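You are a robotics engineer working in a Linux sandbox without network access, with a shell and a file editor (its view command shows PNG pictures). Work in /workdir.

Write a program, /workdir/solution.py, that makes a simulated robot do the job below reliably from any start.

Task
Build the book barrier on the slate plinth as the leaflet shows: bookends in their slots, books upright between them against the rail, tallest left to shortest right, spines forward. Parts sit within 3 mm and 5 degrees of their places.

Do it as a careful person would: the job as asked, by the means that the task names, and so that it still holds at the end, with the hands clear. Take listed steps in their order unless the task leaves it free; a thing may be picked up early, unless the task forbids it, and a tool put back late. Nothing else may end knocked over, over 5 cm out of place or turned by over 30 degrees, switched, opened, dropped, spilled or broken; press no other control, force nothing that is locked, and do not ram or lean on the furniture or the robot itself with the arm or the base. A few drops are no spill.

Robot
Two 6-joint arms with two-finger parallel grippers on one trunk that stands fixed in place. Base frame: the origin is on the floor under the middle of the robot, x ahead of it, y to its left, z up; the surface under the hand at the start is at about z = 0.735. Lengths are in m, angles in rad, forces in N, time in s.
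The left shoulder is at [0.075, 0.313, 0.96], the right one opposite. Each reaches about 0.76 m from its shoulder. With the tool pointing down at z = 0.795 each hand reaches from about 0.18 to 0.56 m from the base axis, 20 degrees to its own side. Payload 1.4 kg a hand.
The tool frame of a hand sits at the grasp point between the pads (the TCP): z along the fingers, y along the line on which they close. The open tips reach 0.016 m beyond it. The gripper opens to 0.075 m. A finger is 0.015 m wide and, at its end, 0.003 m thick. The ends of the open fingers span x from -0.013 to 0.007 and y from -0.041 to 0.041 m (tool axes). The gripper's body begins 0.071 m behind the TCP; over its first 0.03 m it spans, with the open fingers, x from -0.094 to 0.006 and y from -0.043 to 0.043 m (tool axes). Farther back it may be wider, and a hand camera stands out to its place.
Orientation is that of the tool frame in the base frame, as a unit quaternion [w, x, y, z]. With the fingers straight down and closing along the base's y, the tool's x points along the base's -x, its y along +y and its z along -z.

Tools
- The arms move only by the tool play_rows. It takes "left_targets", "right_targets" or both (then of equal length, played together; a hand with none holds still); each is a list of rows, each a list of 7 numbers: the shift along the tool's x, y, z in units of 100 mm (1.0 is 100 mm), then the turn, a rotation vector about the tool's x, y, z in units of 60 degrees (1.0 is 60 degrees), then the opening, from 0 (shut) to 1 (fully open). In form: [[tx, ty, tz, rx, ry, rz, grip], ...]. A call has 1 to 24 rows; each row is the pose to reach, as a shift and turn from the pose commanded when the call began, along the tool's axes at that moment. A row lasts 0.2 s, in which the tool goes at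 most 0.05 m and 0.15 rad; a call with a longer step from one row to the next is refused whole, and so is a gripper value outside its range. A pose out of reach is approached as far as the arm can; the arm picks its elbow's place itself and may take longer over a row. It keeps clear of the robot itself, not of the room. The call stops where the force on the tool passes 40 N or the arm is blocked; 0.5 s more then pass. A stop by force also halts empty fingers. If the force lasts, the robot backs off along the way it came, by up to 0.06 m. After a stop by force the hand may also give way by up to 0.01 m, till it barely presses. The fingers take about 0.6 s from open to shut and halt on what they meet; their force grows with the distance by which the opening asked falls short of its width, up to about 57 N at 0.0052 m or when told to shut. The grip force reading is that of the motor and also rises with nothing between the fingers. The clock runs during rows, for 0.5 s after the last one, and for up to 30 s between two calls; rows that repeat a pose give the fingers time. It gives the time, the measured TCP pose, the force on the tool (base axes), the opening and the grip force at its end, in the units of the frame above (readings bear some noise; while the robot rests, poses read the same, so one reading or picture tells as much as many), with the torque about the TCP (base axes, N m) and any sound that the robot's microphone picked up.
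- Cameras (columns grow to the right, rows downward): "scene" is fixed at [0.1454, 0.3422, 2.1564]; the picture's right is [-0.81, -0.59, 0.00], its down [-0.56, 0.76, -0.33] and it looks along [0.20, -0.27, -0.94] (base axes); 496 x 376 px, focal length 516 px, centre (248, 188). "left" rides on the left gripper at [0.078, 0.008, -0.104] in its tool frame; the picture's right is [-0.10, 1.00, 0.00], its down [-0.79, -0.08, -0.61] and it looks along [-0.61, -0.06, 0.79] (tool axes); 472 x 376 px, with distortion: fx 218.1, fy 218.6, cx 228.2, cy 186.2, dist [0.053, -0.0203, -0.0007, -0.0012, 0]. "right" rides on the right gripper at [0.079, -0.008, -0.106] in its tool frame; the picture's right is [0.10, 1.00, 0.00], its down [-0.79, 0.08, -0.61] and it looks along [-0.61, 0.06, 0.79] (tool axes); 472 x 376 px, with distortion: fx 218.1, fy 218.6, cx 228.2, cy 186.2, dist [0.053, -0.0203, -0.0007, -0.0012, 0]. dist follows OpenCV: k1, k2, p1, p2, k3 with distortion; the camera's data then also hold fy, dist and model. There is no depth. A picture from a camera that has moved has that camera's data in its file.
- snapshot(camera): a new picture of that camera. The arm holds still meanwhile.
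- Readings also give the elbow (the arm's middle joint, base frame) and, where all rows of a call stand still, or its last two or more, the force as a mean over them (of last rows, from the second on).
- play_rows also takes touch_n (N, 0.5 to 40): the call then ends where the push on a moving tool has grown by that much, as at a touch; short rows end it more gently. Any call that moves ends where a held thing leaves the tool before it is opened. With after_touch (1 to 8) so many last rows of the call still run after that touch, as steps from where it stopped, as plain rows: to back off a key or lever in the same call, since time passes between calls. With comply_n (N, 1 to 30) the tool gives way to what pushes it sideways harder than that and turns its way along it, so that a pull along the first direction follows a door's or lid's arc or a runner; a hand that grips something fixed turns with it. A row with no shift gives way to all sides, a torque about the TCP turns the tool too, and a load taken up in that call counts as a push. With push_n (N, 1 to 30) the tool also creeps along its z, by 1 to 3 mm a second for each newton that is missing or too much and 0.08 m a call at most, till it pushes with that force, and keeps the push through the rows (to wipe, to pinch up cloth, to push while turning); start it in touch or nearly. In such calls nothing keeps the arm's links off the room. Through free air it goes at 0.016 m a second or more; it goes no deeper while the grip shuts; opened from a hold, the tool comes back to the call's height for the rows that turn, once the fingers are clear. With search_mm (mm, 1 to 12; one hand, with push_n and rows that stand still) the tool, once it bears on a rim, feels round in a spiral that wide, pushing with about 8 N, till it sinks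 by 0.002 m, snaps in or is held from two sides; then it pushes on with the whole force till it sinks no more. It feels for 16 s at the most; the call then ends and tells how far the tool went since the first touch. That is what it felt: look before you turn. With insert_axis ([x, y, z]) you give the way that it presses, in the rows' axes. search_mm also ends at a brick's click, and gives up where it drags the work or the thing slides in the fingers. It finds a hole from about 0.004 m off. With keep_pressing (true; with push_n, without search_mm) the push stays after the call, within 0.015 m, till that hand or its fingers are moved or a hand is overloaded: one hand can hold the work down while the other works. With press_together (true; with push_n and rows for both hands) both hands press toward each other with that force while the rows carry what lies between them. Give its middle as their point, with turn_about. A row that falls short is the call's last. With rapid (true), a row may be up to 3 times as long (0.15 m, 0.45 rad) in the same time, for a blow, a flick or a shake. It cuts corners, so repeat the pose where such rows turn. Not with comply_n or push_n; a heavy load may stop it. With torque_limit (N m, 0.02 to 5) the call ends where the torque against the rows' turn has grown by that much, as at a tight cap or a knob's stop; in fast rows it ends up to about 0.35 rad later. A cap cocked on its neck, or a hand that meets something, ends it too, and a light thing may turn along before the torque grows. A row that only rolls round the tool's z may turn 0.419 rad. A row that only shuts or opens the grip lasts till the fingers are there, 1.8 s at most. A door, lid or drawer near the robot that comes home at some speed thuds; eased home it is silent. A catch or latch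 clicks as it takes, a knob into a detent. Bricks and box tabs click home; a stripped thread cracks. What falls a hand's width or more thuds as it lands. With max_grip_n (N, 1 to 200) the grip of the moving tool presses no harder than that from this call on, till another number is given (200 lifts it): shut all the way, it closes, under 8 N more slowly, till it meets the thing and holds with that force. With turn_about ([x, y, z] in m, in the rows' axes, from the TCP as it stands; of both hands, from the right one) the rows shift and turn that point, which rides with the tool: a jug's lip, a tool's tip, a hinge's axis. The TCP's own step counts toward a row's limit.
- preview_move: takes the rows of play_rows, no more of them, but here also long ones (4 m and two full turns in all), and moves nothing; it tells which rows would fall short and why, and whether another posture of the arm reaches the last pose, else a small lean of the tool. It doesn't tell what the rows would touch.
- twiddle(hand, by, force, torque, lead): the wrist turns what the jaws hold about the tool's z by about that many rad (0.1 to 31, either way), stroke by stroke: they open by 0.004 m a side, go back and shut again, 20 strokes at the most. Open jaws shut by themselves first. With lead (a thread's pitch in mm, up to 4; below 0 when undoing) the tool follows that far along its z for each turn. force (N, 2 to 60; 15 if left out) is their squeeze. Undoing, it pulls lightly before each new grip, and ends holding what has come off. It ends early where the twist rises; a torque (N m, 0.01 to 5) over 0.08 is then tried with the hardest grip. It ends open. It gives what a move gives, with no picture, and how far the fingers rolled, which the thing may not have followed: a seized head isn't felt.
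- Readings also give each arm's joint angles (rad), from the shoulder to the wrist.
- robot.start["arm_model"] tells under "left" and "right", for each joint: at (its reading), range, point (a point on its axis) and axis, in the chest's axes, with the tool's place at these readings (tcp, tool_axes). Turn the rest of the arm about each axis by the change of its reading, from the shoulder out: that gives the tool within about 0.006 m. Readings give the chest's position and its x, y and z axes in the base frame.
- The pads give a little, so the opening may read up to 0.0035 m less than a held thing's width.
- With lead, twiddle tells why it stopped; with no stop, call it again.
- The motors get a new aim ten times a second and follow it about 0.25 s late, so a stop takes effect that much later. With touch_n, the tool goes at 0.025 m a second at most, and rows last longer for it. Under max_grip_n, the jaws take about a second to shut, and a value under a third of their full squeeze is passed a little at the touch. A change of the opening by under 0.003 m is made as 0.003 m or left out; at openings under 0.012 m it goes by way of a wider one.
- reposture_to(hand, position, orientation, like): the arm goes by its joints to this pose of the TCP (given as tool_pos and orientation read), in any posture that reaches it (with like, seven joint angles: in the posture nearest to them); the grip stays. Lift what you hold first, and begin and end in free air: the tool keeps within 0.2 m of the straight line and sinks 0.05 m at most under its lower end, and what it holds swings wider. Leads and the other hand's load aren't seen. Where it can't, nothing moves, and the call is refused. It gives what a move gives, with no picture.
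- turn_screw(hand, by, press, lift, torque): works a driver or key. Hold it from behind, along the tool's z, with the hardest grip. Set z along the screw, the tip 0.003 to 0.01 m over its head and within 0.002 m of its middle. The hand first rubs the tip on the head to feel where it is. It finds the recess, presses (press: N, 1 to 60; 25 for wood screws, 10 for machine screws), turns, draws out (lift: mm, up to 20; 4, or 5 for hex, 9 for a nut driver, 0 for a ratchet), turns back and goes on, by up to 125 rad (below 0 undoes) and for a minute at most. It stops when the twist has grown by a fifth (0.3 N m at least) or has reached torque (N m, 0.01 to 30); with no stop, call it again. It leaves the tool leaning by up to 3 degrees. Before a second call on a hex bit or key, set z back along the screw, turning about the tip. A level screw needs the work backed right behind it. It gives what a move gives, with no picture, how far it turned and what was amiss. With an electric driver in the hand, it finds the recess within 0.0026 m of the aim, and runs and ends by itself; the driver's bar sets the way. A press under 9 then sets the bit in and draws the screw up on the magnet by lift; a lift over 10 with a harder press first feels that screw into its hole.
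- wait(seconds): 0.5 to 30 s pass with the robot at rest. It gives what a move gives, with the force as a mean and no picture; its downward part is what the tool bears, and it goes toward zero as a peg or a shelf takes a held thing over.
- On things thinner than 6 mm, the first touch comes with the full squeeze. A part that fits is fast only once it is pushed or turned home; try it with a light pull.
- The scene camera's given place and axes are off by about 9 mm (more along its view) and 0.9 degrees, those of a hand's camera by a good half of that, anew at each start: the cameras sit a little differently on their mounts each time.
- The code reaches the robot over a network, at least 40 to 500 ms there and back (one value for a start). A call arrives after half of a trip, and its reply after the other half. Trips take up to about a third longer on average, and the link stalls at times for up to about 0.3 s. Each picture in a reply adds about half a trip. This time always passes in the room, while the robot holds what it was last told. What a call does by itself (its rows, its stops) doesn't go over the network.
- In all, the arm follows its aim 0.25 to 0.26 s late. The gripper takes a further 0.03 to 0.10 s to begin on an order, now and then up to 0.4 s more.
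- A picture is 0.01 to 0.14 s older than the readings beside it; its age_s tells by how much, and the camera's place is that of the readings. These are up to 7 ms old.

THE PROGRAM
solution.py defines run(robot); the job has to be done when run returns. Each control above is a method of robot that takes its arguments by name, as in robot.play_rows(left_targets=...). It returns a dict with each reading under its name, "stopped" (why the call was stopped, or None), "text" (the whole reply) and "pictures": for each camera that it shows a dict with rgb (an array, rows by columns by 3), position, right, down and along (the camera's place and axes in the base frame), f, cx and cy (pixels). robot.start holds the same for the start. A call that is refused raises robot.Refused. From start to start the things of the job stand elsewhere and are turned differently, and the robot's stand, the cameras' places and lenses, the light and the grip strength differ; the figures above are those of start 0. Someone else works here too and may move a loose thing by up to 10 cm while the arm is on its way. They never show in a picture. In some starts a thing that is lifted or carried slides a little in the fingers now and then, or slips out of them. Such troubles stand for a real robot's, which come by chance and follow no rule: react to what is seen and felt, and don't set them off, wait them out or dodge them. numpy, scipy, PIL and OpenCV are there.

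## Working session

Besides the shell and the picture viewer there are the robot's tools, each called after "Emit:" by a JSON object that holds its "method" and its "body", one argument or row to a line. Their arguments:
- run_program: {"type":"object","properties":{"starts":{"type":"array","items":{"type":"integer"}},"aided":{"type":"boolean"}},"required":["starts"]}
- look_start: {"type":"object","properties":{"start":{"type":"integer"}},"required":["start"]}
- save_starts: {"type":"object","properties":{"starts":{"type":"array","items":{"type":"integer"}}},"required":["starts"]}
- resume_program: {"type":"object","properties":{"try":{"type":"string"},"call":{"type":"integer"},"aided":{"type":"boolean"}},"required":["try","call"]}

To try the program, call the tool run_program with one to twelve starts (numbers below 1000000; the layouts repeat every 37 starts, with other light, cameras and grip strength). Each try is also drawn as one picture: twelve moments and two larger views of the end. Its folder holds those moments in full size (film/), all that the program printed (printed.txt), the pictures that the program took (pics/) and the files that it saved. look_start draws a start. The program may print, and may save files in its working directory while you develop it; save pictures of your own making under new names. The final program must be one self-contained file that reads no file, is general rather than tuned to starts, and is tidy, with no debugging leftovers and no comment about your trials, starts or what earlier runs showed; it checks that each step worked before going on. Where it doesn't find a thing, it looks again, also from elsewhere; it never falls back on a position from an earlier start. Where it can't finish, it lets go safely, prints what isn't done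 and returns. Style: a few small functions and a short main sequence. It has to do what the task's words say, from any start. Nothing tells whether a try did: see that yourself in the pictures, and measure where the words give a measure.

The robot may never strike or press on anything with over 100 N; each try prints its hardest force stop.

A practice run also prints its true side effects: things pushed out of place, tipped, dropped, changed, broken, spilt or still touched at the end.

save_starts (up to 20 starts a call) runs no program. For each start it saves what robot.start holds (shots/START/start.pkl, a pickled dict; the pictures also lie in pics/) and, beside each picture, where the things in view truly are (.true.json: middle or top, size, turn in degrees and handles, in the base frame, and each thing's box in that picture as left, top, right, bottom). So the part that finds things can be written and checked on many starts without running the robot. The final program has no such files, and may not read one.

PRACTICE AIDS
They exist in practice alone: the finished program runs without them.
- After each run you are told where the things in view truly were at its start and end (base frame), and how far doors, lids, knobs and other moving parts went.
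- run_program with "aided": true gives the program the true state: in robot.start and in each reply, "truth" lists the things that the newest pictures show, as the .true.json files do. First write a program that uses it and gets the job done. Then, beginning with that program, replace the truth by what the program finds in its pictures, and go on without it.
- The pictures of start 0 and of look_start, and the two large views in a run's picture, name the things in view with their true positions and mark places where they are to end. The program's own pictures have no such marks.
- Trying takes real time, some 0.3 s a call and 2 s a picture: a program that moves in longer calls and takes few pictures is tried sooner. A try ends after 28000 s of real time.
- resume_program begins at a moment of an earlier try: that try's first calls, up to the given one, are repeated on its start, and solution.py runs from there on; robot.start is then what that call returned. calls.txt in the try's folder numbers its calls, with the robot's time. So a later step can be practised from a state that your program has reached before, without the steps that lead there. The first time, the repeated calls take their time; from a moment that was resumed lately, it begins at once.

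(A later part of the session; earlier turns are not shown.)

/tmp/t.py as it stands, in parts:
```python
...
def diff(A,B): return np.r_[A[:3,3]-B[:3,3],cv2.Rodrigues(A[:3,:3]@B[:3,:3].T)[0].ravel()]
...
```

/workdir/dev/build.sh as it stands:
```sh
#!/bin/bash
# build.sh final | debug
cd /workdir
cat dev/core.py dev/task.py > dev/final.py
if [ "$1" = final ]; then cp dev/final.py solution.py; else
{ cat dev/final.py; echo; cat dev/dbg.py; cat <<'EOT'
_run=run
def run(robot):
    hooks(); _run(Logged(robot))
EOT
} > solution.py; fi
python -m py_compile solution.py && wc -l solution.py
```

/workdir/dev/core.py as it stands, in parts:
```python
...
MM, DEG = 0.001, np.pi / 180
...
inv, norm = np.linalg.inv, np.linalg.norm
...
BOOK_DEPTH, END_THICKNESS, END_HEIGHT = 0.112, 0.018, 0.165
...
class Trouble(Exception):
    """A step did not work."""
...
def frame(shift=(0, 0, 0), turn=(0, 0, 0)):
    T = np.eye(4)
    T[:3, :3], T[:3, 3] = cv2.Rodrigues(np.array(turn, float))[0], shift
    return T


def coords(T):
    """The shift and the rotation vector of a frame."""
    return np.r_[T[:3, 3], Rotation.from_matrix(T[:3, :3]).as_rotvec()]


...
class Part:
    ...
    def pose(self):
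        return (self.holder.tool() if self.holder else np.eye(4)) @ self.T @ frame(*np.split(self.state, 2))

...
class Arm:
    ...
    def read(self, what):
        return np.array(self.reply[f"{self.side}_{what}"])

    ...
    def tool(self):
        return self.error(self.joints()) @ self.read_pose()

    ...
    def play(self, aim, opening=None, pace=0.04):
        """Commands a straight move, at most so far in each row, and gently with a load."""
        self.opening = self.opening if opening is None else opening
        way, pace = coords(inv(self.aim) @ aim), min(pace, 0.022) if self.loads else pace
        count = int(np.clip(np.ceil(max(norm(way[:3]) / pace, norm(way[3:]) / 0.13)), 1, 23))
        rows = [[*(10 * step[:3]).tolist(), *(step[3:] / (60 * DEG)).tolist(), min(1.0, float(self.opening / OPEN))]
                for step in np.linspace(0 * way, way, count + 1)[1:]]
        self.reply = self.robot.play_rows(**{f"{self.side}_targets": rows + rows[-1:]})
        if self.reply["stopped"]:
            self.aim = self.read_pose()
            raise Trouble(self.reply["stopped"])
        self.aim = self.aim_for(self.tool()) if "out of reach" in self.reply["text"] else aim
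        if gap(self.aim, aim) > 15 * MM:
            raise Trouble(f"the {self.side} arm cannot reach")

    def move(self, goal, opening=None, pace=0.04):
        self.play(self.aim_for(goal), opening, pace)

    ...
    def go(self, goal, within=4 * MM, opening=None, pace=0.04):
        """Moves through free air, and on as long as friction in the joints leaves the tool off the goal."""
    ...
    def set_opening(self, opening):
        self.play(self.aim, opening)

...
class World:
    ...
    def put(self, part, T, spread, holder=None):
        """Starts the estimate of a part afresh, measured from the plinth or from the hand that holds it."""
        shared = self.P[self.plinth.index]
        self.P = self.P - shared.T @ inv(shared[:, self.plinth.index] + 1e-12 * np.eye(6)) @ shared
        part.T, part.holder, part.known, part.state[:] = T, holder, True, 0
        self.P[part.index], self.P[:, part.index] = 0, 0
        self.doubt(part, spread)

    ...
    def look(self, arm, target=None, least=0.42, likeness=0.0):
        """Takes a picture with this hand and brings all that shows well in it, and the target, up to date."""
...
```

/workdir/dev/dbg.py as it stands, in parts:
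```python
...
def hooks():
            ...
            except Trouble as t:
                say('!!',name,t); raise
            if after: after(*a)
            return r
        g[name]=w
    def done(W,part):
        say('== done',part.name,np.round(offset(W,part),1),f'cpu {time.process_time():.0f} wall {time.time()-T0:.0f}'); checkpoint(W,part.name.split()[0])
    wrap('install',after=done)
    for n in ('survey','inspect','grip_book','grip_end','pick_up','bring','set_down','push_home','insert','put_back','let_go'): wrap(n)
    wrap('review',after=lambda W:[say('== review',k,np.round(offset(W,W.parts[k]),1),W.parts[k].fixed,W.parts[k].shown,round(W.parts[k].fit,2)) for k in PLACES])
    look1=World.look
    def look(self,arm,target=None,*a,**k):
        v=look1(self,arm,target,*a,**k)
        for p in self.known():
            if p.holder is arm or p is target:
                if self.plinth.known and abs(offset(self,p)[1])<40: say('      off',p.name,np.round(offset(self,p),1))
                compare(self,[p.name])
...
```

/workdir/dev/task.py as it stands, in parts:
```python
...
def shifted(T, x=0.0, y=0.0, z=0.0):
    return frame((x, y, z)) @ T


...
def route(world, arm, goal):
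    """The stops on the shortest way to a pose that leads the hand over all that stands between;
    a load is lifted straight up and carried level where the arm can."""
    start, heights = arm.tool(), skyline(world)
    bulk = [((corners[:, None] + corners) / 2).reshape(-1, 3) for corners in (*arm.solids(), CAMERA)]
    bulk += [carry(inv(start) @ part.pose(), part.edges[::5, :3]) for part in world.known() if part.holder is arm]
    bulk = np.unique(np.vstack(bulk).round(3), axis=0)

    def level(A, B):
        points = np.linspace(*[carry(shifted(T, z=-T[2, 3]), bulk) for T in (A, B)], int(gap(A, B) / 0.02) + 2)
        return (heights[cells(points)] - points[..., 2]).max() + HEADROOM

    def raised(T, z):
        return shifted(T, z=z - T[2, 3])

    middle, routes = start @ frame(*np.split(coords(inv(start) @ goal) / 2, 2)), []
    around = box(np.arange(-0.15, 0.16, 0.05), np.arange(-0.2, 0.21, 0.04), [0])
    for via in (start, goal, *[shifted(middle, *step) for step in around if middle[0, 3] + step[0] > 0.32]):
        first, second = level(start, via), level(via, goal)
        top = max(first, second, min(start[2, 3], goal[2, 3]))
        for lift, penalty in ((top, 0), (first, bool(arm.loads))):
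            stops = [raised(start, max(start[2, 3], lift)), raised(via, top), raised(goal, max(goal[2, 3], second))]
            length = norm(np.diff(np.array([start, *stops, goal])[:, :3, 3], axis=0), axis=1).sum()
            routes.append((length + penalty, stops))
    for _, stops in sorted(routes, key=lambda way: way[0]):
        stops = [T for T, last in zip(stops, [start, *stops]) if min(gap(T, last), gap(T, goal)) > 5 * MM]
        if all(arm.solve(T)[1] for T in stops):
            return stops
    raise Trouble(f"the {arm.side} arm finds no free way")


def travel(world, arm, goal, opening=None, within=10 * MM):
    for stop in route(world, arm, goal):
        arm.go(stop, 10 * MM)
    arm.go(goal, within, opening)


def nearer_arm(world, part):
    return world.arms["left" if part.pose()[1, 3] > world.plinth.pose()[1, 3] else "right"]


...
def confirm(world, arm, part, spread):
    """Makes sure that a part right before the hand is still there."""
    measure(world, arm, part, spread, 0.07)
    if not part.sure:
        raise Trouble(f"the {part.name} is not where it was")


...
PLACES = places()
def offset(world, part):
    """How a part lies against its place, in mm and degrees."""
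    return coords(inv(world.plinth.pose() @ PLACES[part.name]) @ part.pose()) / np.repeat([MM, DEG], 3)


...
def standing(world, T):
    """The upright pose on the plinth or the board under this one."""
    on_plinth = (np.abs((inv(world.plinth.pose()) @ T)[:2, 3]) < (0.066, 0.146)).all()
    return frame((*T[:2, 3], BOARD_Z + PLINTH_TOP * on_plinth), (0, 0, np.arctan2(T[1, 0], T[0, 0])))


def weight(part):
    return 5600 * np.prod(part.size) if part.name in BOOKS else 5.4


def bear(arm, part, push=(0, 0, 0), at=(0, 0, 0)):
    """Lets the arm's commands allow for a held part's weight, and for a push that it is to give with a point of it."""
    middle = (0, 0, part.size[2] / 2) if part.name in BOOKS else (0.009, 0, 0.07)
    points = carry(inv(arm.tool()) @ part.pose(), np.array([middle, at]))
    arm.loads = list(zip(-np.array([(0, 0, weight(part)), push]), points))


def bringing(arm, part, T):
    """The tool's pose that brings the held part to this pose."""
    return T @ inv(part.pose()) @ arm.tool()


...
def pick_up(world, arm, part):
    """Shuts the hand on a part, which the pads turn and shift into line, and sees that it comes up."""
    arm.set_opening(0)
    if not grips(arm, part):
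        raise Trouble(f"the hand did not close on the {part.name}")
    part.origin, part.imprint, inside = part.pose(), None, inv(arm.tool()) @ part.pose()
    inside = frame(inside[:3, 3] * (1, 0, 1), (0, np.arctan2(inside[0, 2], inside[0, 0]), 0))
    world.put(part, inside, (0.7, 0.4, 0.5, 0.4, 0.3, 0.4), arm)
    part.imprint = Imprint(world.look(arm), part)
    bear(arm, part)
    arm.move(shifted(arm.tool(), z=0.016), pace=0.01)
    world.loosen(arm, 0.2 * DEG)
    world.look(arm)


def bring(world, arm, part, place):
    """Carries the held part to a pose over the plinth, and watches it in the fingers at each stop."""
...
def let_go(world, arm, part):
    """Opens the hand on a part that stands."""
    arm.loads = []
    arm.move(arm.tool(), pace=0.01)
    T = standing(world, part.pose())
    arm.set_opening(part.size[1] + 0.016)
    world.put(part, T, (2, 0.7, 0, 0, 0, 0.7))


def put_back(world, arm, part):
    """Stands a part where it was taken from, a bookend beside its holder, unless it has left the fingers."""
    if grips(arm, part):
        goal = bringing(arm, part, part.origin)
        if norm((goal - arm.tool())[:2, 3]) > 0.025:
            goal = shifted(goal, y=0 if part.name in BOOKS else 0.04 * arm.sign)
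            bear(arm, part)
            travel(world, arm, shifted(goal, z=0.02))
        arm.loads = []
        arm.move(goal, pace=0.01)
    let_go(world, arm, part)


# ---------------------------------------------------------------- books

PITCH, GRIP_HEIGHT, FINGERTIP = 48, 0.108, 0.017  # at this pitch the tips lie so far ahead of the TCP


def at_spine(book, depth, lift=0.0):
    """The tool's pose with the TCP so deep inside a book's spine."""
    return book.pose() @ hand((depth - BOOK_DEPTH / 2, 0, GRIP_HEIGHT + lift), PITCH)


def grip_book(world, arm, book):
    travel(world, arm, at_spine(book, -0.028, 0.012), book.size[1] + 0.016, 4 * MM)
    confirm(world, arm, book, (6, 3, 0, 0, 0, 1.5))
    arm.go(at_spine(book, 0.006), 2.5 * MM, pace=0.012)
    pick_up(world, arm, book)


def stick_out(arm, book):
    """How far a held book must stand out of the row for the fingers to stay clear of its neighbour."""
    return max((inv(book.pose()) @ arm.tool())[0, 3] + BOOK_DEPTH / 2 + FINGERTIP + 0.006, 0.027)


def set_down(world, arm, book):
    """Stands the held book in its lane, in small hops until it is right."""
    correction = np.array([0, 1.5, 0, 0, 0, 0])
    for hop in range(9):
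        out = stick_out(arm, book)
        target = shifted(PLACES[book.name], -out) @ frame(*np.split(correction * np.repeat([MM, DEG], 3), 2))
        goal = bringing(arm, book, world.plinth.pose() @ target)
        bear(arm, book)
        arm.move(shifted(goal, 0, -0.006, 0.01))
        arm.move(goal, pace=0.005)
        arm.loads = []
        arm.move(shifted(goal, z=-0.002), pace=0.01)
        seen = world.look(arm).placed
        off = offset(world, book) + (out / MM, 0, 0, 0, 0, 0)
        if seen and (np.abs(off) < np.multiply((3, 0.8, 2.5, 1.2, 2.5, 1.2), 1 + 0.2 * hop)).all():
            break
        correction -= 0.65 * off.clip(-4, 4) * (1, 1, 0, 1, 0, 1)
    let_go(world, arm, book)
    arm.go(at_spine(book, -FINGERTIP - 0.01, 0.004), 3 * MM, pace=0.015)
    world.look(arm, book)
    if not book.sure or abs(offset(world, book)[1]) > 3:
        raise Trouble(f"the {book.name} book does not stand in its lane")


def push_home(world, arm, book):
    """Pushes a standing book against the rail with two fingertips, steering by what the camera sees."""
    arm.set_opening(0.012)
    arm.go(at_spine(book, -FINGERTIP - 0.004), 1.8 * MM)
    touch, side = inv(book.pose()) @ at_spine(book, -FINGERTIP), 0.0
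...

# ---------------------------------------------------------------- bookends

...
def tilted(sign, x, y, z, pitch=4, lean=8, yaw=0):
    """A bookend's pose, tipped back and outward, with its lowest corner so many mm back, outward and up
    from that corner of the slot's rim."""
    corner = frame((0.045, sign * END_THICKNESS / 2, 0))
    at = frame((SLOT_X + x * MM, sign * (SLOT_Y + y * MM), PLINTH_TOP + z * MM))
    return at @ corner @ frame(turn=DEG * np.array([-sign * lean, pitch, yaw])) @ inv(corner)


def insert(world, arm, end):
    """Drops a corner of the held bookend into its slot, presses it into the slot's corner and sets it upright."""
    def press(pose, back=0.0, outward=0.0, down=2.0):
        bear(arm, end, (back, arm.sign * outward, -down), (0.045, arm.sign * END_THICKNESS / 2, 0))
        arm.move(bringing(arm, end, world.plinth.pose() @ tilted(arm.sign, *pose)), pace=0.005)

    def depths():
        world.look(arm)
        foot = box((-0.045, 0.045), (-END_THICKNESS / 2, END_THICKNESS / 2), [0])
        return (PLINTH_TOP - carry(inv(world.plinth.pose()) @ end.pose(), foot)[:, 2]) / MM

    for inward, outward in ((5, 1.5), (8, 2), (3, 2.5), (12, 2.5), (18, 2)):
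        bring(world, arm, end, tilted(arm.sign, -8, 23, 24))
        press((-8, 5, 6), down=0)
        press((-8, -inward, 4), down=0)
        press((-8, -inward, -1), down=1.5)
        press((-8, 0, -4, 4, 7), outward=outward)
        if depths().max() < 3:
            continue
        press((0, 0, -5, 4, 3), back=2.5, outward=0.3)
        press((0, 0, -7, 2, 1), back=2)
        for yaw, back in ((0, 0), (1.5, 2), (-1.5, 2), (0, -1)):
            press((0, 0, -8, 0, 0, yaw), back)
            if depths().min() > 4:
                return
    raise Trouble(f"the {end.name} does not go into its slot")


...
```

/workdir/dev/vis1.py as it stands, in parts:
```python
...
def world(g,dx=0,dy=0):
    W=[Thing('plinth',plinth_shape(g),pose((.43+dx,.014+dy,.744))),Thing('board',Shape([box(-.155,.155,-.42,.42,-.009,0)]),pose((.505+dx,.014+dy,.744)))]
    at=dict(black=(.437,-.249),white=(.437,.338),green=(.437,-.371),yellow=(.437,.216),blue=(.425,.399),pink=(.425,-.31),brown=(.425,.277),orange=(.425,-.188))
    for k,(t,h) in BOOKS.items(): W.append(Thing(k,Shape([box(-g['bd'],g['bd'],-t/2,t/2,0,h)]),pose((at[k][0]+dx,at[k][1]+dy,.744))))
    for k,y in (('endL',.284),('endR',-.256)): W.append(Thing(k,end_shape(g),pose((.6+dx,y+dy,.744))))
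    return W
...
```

```bash
cd /workdir && cp dev/core.py dev/core_026.py && cp dev/task.py dev/task_026.py && python - <<'EOF'
c=open('dev/core.py').read(); t=open('dev/task.py').read(); d=open('dev/dbg.py').read()
def sub(s,a,b):
    assert s.count(a)==1,(s.count(a),a); return s.replace(a,b)
def between(s,a,b,new):
    i=s.index(a); j=s.index(b,i); return s[:i]+new+s[j:]
c=sub(c,"min(pace, 0.022) if self.loads","min(pace, 0.014) if self.loads")
t=sub(t,"a load is lifted straight up and carried level where the arm can.","a load is lifted straight up and carried level and low.")
t=between(t,"        top = max(first, second,","    for _, stops in sorted(routes",'''        first, second = max(first, start[2, 3]), max(second, goal[2, 3])
        levels = (first, second) if arm.loads else (max(first, second),)
        stops = [raised(start, first), *[raised(via, z) for z in levels], raised(goal, second)]
        points = np.array([start, *stops, goal])[:, :3, 3]
        above = points[1:, 2] + points[:-1, 2] - 2 * points[:, 2].min()
        routes.append((norm(np.diff(points, axis=0), axis=1) @ (1 + 5 * bool(arm.loads) * above), stops))
''')
t=sub(t,'''        first, second = level(start, via), level(via, goal)
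        first, second = max(first, start[2, 3]), max(second, goal[2, 3])
''','''        first, second = max(level(start, via), start[2, 3]), max(level(via, goal), goal[2, 3])
''')
t=sub(t,'''    """Shuts the hand on a part, which the pads turn and shift into line, and sees that it comes up."""''',
'''    """Shuts the hand on a part, which the pads centre but do not turn, and sees that it comes up."""''')
t=sub(t,'''    inside = frame(inside[:3, 3] * (1, 0, 1), (0, np.arctan2(inside[0, 2], inside[0, 0]), 0))
    world.put(part, inside, (0.7, 0.4, 0.5, 0.4, 0.3, 0.4), arm)
''','''    world.put(part, inside @ frame((0, inv(inside)[1, 3], 0)), (0.7, 0.4, 0.5, 0.7, 0.3, 0.3), arm)
''')
t=sub(t,'''    arm.loads = []
    arm.move(arm.tool(), pace=0.01)
    T = standing(world, part.pose())
''','''    arm.loads, T = [], standing(world, part.pose())
''')
t=sub(t,'''        arm.move(goal, pace=0.01)
    let_go(world, arm, part)
''','''        arm.move(goal, pace=0.01)
        arm.move(arm.tool(), pace=0.01)
    let_go(world, arm, part)
''')
t=between(t,"def grip_book","# ---------------------------------------------------------------- bookends",'''def grip_book(world, arm, book):
    confirm(world, arm, book, (6, 3, 0, 0, 0, 0.3))
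    arm.go(at_spine(book, 0.006), 2.5 * MM, book.size[1] + 0.016, pace=0.012)
    pick_up(world, arm, book)


def stick_out(arm, book):
    """How far to stand a held book out of the row: the fingers stay clear of its neighbour, with room for a push."""
    return max((inv(book.pose()) @ arm.tool())[0, 3] + BOOK_DEPTH / 2 + FINGERTIP + 0.005, 0.035)


def set_down(world, arm, book):
    """Stands the held book in its lane, in small hops until it is right."""
    correction = np.array([0, 1.5, 0, 0, 0, 0])
    for hop in range(9):
        out = stick_out(arm, book)
        target = shifted(PLACES[book.name], -out) @ frame(*np.split(correction * np.repeat([MM, DEG], 3), 2))
        goal = bringing(arm, book, world.plinth.pose() @ target)
        bear(arm, book)
        arm.move(shifted(goal, 0, -0.006, 0.01))
        arm.move(goal, pace=0.005)
        arm.loads = []
        arm.move(shifted(goal, z=-0.002), pace=0.01)
        seen = world.look(arm).placed
        off = offset(world, book) + (out / MM, 0, 0, 0, 0, 0)
        if seen and (np.abs(off) < np.multiply((3, 0.7, 2.5, 1.2, 2.5, 1.2), 1 + 0.2 * hop)).all():
            break
        correction -= 0.65 * off.clip(-4, 4) * (1, 1, 0, 1, 0, 1)
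    let_go(world, arm, book)
    arm.go(at_spine(book, -FINGERTIP - 0.008), 3 * MM, pace=0.015)
    world.look(arm, book)
    if not book.sure or abs(offset(world, book)[1]) > 3:
        raise Trouble(f"the {book.name} book does not stand in its lane")


def push(world, arm, book, to):
    """Pushes a standing book with two fingertips, which square it, to so many mm beyond its place, and looks at it."""
    place, touch = world.plinth.pose() @ PLACES[book.name], inv(book.pose()) @ at_spine(book, -FINGERTIP)
    x, y = offset(world, book)[:2] * MM
    arm.go(at_spine(book, -FINGERTIP - 0.005), 2 * MM, 0.012)
    arm.loads = [(np.array([-0.5 * weight(book), 0, 0]), np.array([-0.007, 0, 0.016]))]
    arm.move(shifted(place @ touch, to * MM, y), pace=0.005)
    felt, arm.loads = coords(inv(place) @ arm.tool() @ inv(touch)), []
    world.put(book, place @ frame((min(max(felt[0], x), 0), y, 0), (0, 0, felt[5] * (to < 0))), (2, 1, 0, 0, 0, 0.2))
    arm.move(at_spine(book, -FINGERTIP - 0.012, 0.004), pace=0.015)
    world.look(arm, book, 0.35)
    if not book.sure:
        raise Trouble(f"the {book.name} book is not where it was pushed")


def line_up(world, arm, book):
    """Squares a book that sticks out of the row, which shows where it heads, and stands it anew until that is right."""
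    for within in (0.9, 1.2, 1.5, 2):
        push(world, arm, book, offset(world, book)[0] + 6)
        ahead, aside, *_, turn = offset(world, book)
        if abs(aside + turn * DEG * 45) < within or ahead > -GRIPPABLE:
            return
        arm.set_opening(book.size[1] + 0.016)
        grip_book(world, arm, book)
        set_down(world, arm, book)


def place_book(world, book):
    arm, (ahead, aside, *_) = nearer_arm(world, book), offset(world, book)
    travel(world, arm, at_spine(book, -0.028, 0.012), book.size[1] + 0.016, 4 * MM)
    if ahead < -GRIPPABLE or abs(aside) > 8:
        grip_book(world, arm, book)
        bring(world, arm, book, shifted(PLACES[book.name], -0.035, -0.022, 0.026))
        set_down(world, arm, book)
        line_up(world, arm, book)
    else:
        confirm(world, arm, book, (3, 1.5, 0, 0, 0, 0.3))
    push(world, arm, book, 4)
    if offset(world, book)[0] < -2:
        raise Trouble(f"the {book.name} book is not at the rail")
    at_rail = shifted(PLACES[book.name], y=offset(world, book)[1] * MM)
    world.put(book, world.plinth.pose() @ at_rail, (0.3, 0.5, 0, 0, 0, 0.2))
    book.sure = True


''')
t=sub(t,'''PITCH, GRIP_HEIGHT, FINGERTIP = 48, 0.108, 0.017  # at this pitch the tips lie so far ahead of the TCP
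''','''PITCH, GRIP_HEIGHT, FINGERTIP = 48, 0.108, 0.017  # at this pitch the tips lie so far ahead of the TCP
GRIPPABLE = 24  # mm that a book has to stick out of the row
''')
t=between(t,"    for inward, outward in (","    raise Trouble(f\"the {end.name} does not go into",'''    bring(world, arm, end, tilted(arm.sign, -8, 26, 26, 0, 0))
    for inward, outward in ((5, 1.5), (8, 2), (3, 2.5), (12, 2.5), (18, 2)):
        press((-8, 14, 18), down=0)
        world.look(arm)
        press((-8, 5, 6), down=0)
        press((-8, -inward, 4), down=0)
        press((-8, -inward, -1), down=1.5)
        press((-8, 0, -4, 4, 7), outward=outward)
        if depths().max() > 3:
            press((0, 0, -5, 4, 3), back=2.5, outward=0.3)
            press((0, 0, -7, 2, 1), back=2)
            for yaw, back in ((0, 0), (1.5, 2), (-1.5, 2), (0, -1)):
                press((0, 0, -8, 0, 0, yaw), back)
                if depths().min() > 4:
                    return
        arm.move(shifted(arm.tool(), z=0.018))
''')
d=sub(d,"'set_down','push_home',","'set_down','push','line_up',")
open('dev/core.py','w').write(c); open('dev/task.py','w').write(t); open('dev/dbg.py','w').write(d)
EOF
dev/build.sh debug; sed -n 26,58p dev/task.py; n=$(grep -n "== done left" runs/026_start23/notes.txt | cut -d: -f1); sed -n "$((n-8)),${n}p" runs/026_start23/notes.txt | cut -c1-200;  tail -32 runs/026_start23/notes.txt | cut -c1-200
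```

```text
1292 solution.py


def route(world, arm, goal):
    """The stops on the shortest way to a pose that leads the hand over all that stands between;
    a load is lifted straight up and carried level and low."""
    start, heights = arm.tool(), skyline(world)
    bulk = [((corners[:, None] + corners) / 2).reshape(-1, 3) for corners in (*arm.solids(), CAMERA)]
    bulk += [carry(inv(start) @ part.pose(), part.edges[::5, :3]) for part in world.known() if part.holder is arm]
    bulk = np.unique(np.vstack(bulk).round(3), axis=0)

    def level(A, B):
        points = np.linspace(*[carry(shifted(T, z=-T[2, 3]), bulk) for T in (A, B)], int(gap(A, B) / 0.02) + 2)
        return (heights[cells(points)] - points[..., 2]).max() + HEADROOM

    def raised(T, z):
        return shifted(T, z=z - T[2, 3])

    middle, routes = start @ frame(*np.split(coords(inv(start) @ goal) / 2, 2)), []
    around = box(np.arange(-0.15, 0.16, 0.05), np.arange(-0.2, 0.21, 0.04), [0])
    for via in (start, goal, *[shifted(middle, *step) for step in around if middle[0, 3] + step[0] > 0.32]):
        first, second = max(level(start, via), start[2, 3]), max(level(via, goal), goal[2, 3])
        levels = (first, second) if arm.loads else (max(first, second),)
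        stops = [raised(start, first), *[raised(via, z) for z in levels], raised(goal, second)]
        points = np.array([start, *stops, goal])[:, :3, 3]
        above = points[1:, 2] + points[:-1, 2] - 2 * points[:, 2].min()
        routes.append((norm(np.diff(points, axis=0), axis=1) @ (1 + 5 * bool(arm.loads) * above), stops))
    for _, stops in sorted(routes, key=lambda way: way[0]):
        stops = [T for T, last in zip(stops, [start, *stops]) if min(gap(T, last), gap(T, goal)) > 5 * MM]
        if all(arm.solve(T)[1] for T in stops):
            return stops
    raise Trouble(f"the {arm.side} arm finds no free way")


#51 l at [425.3 177.2 914. ] err [-0.1 -0.2  0.2] [ 0.  0. -0.] F [ 0.1  0.1 -5.4] g 0.0179
#52 l at [439.2 171.2 932.4]  F [ 0.8 -0.6 -0.1] g 0.0339
#53 l at [409.4 171.7 969.7] err [ 0.2  0.5 -2.7] [-0.   0.1 -0.1] F [-0.1  0.6 -0.2] g 0.0339
#54 l at [390.2 149.8 960.4] err [-0.2 -0.1 -0.1] [-0.2 -0.1 -0.3] F [-0.4 -0.1  0.4] g 0.0339
#55 l at [371.  128.9 954.7] err [-0.4  0.8 -0.3] [-0.4 -0.1 -0.1] F [ 0.   0.8 -0.3] g 0.0749
#56 look left placed=True plih:88/0.74/0.60 whie:123/0.86/0.36 yelw:123/0.81/0.74 blue:74/0.73/0.46 bron:79/0.85/0.44 lefd:108/0.92/0.73
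      off left bookend [-0.  -0.1  0.7 -0.1  0.1 -0. ]
      left bookend: est [ -4.7 119.5  94.2] rot [-0.1  0.1 -0. ]  true [ -5. 120.  93.] yaw 0.0 tilt 0  diff [ 0.3 -0.5  1.2]
== done left bookend [-0.  -0.1  0.7 -0.1  0.1 -0. ] cpu 39 wall 255
#412 look right placed=True plih:20/0.72/0.94 gren:31/0.53/0.00 yelw:60/0.43/0.11 blue:79/0.58/0.01 pink:126/0.56/0.48 bron:129/0.76/0.44 orae:81/0.73/0.40 rigd:60/0.87/0.29?
      off right bookend [-0.7 -0.6  0.4  0.8  0.6 -0.6]
      right bookend: est [  -4.7 -121.2   93.8] rot [ 0.8  0.6 -0.6]  true [  -4. -121.   94.] yaw 0.0 tilt 1  diff [-0.7 -0.2 -0.2]
#413 r at [433.2 -64.3 912.1] err [ 0.9 -0.5  0.5] [ 0.  -0.1 -0.1] F [ 0.1 -0.7 -4.8] g 0.0179
#414 r at [442.8 -58.2 926.2]  F [ 0.2 -0.3 -1.9] g 0.0339
#415 r at [413.8 -58.5 965.4] err [ 1.  -0.3 -0.8] [0.5 0.  0.4] F [ 0.6 -0.1  0.3] g 0.0339
#416 r at [391.  -84.  959.8] err [-0.6  0.6 -1.5] [-0.1  0.1  0.1] F [-0.5  0.5  0.9] g 0.0339
#417 r at [ 370.7 -110.1  955.2] err [1.4 0.6 0.2] [ 0.3 -0.2 -0.2] F [0.3 0.5 0.4] g 0.0746
#418 look right placed=True plih:58/0.39/0.57 blak:97/0.54/0.25 whie:96/0.70/0.42 gren:93/0.78/0.36 yelw:93/0.72/0.31 blue:102/0.68/0.22 pink:110/0.64/0.38 bron:107/0.74/0.47 orae:87/0.63/0.42 rigd:10
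      off right bookend [-0.  -0.  -0.1 -0.2  0.5 -0.3]
      right bookend: est [  -4.1 -119.1   93.4] rot [-0.2  0.5 -0.3]  true [  -5. -119.   93.] yaw 0.0 tilt 0  diff [ 0.9 -0.1  0.4]
== done right bookend [-0.  -0.  -0.1 -0.2  0.5 -0.3] cpu 153 wall 1117
checkpoint right at call 418
>> review
#419 r at [ 299.3 -381.1 1028.3] err [-0.7 -1.1 -1.7] [ 0.1 -0.3  0.1] F [-0.7 -0.6  0. ] g 0.0746
#420 l at [333.  118.8 992.5] err [-1.7 -0.6 -1.5] [-0.1  0.  -0.3] F [-0.4  0.7 -0.6] g 0.0746
#421 look left placed=True plih:48/0.31/0.81 blak:137/0.77/0.41 whie:118/0.74/0.35 gren:110/0.74/0.51 yelw:93/0.78/0.53 blue:88/0.75/0.49 pink:88/0.75/0.67 bron:92/0.75/0.63 orae:92/0.78/0.58 rigd:38/
#422 l at [ 299.1  379.6 1029.3] err [-0.9 -0.4 -0.7] [ 0.1 -0.1 -0.3] F [ 1.2 -0.2  0. ] g 0.0746
#423 r at [332.8  -1.5 994.3] err [-0.9 -1.   0.3] [ 0.2 -0.1  0.2] F [-1.4 -2.2 -2. ] g 0.0746
#424 look right placed=True plih:39/0.35/0.21 blak:130/0.65/0.40 whie:112/0.68/0.54 gren:98/0.74/0.57 yelw:93/0.62/0.59 blue:101/0.72/0.51 pink:113/0.61/0.60 bron:97/0.57/0.51 orae:88/0.73/0.48 lefd:4
== review left bookend [ 1.7  1.3  1.  -0.   0.5  0.2] True 41 0.9
== review black [ 1.   0.2 -0.   0.   0.  -0.2] True 130 0.65
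== review white [ 0.4 -0.8 -0.   0.   0.   0.2] True 112 0.68
== review green [ 0.4 -1.4 -0.  -0.  -0.   0.3] True 98 0.74
== review yellow [ 0.1 -0.1 -0.   0.   0.  -0.1] True 93 0.62
== review blue [-0.1 -1.9  0.   0.   0.   0.3] True 101 0.72
== review pink [ 0.1 -1.1  0.   0.   0.  -0. ] True 113 0.61
== review brown [-0.6  0.4  0.  -0.  -0.   0.4] True 97 0.57
== review orange [-0.7 -1.2  0.  -0.  -0.   0. ] True 88 0.73
== review right bookend [ 1.5 -0.6  0.4  0.   0.2 -0.3] True 48 0.86
#425 r at [ 299.4 -380.6 1027.3] err [-0.6 -0.6 -2.7] [ 0.1  0.1 -0.3] F [0.  0.7 1.2] g 0.0746
PRINT The barrier stands; all parts are in place.
```

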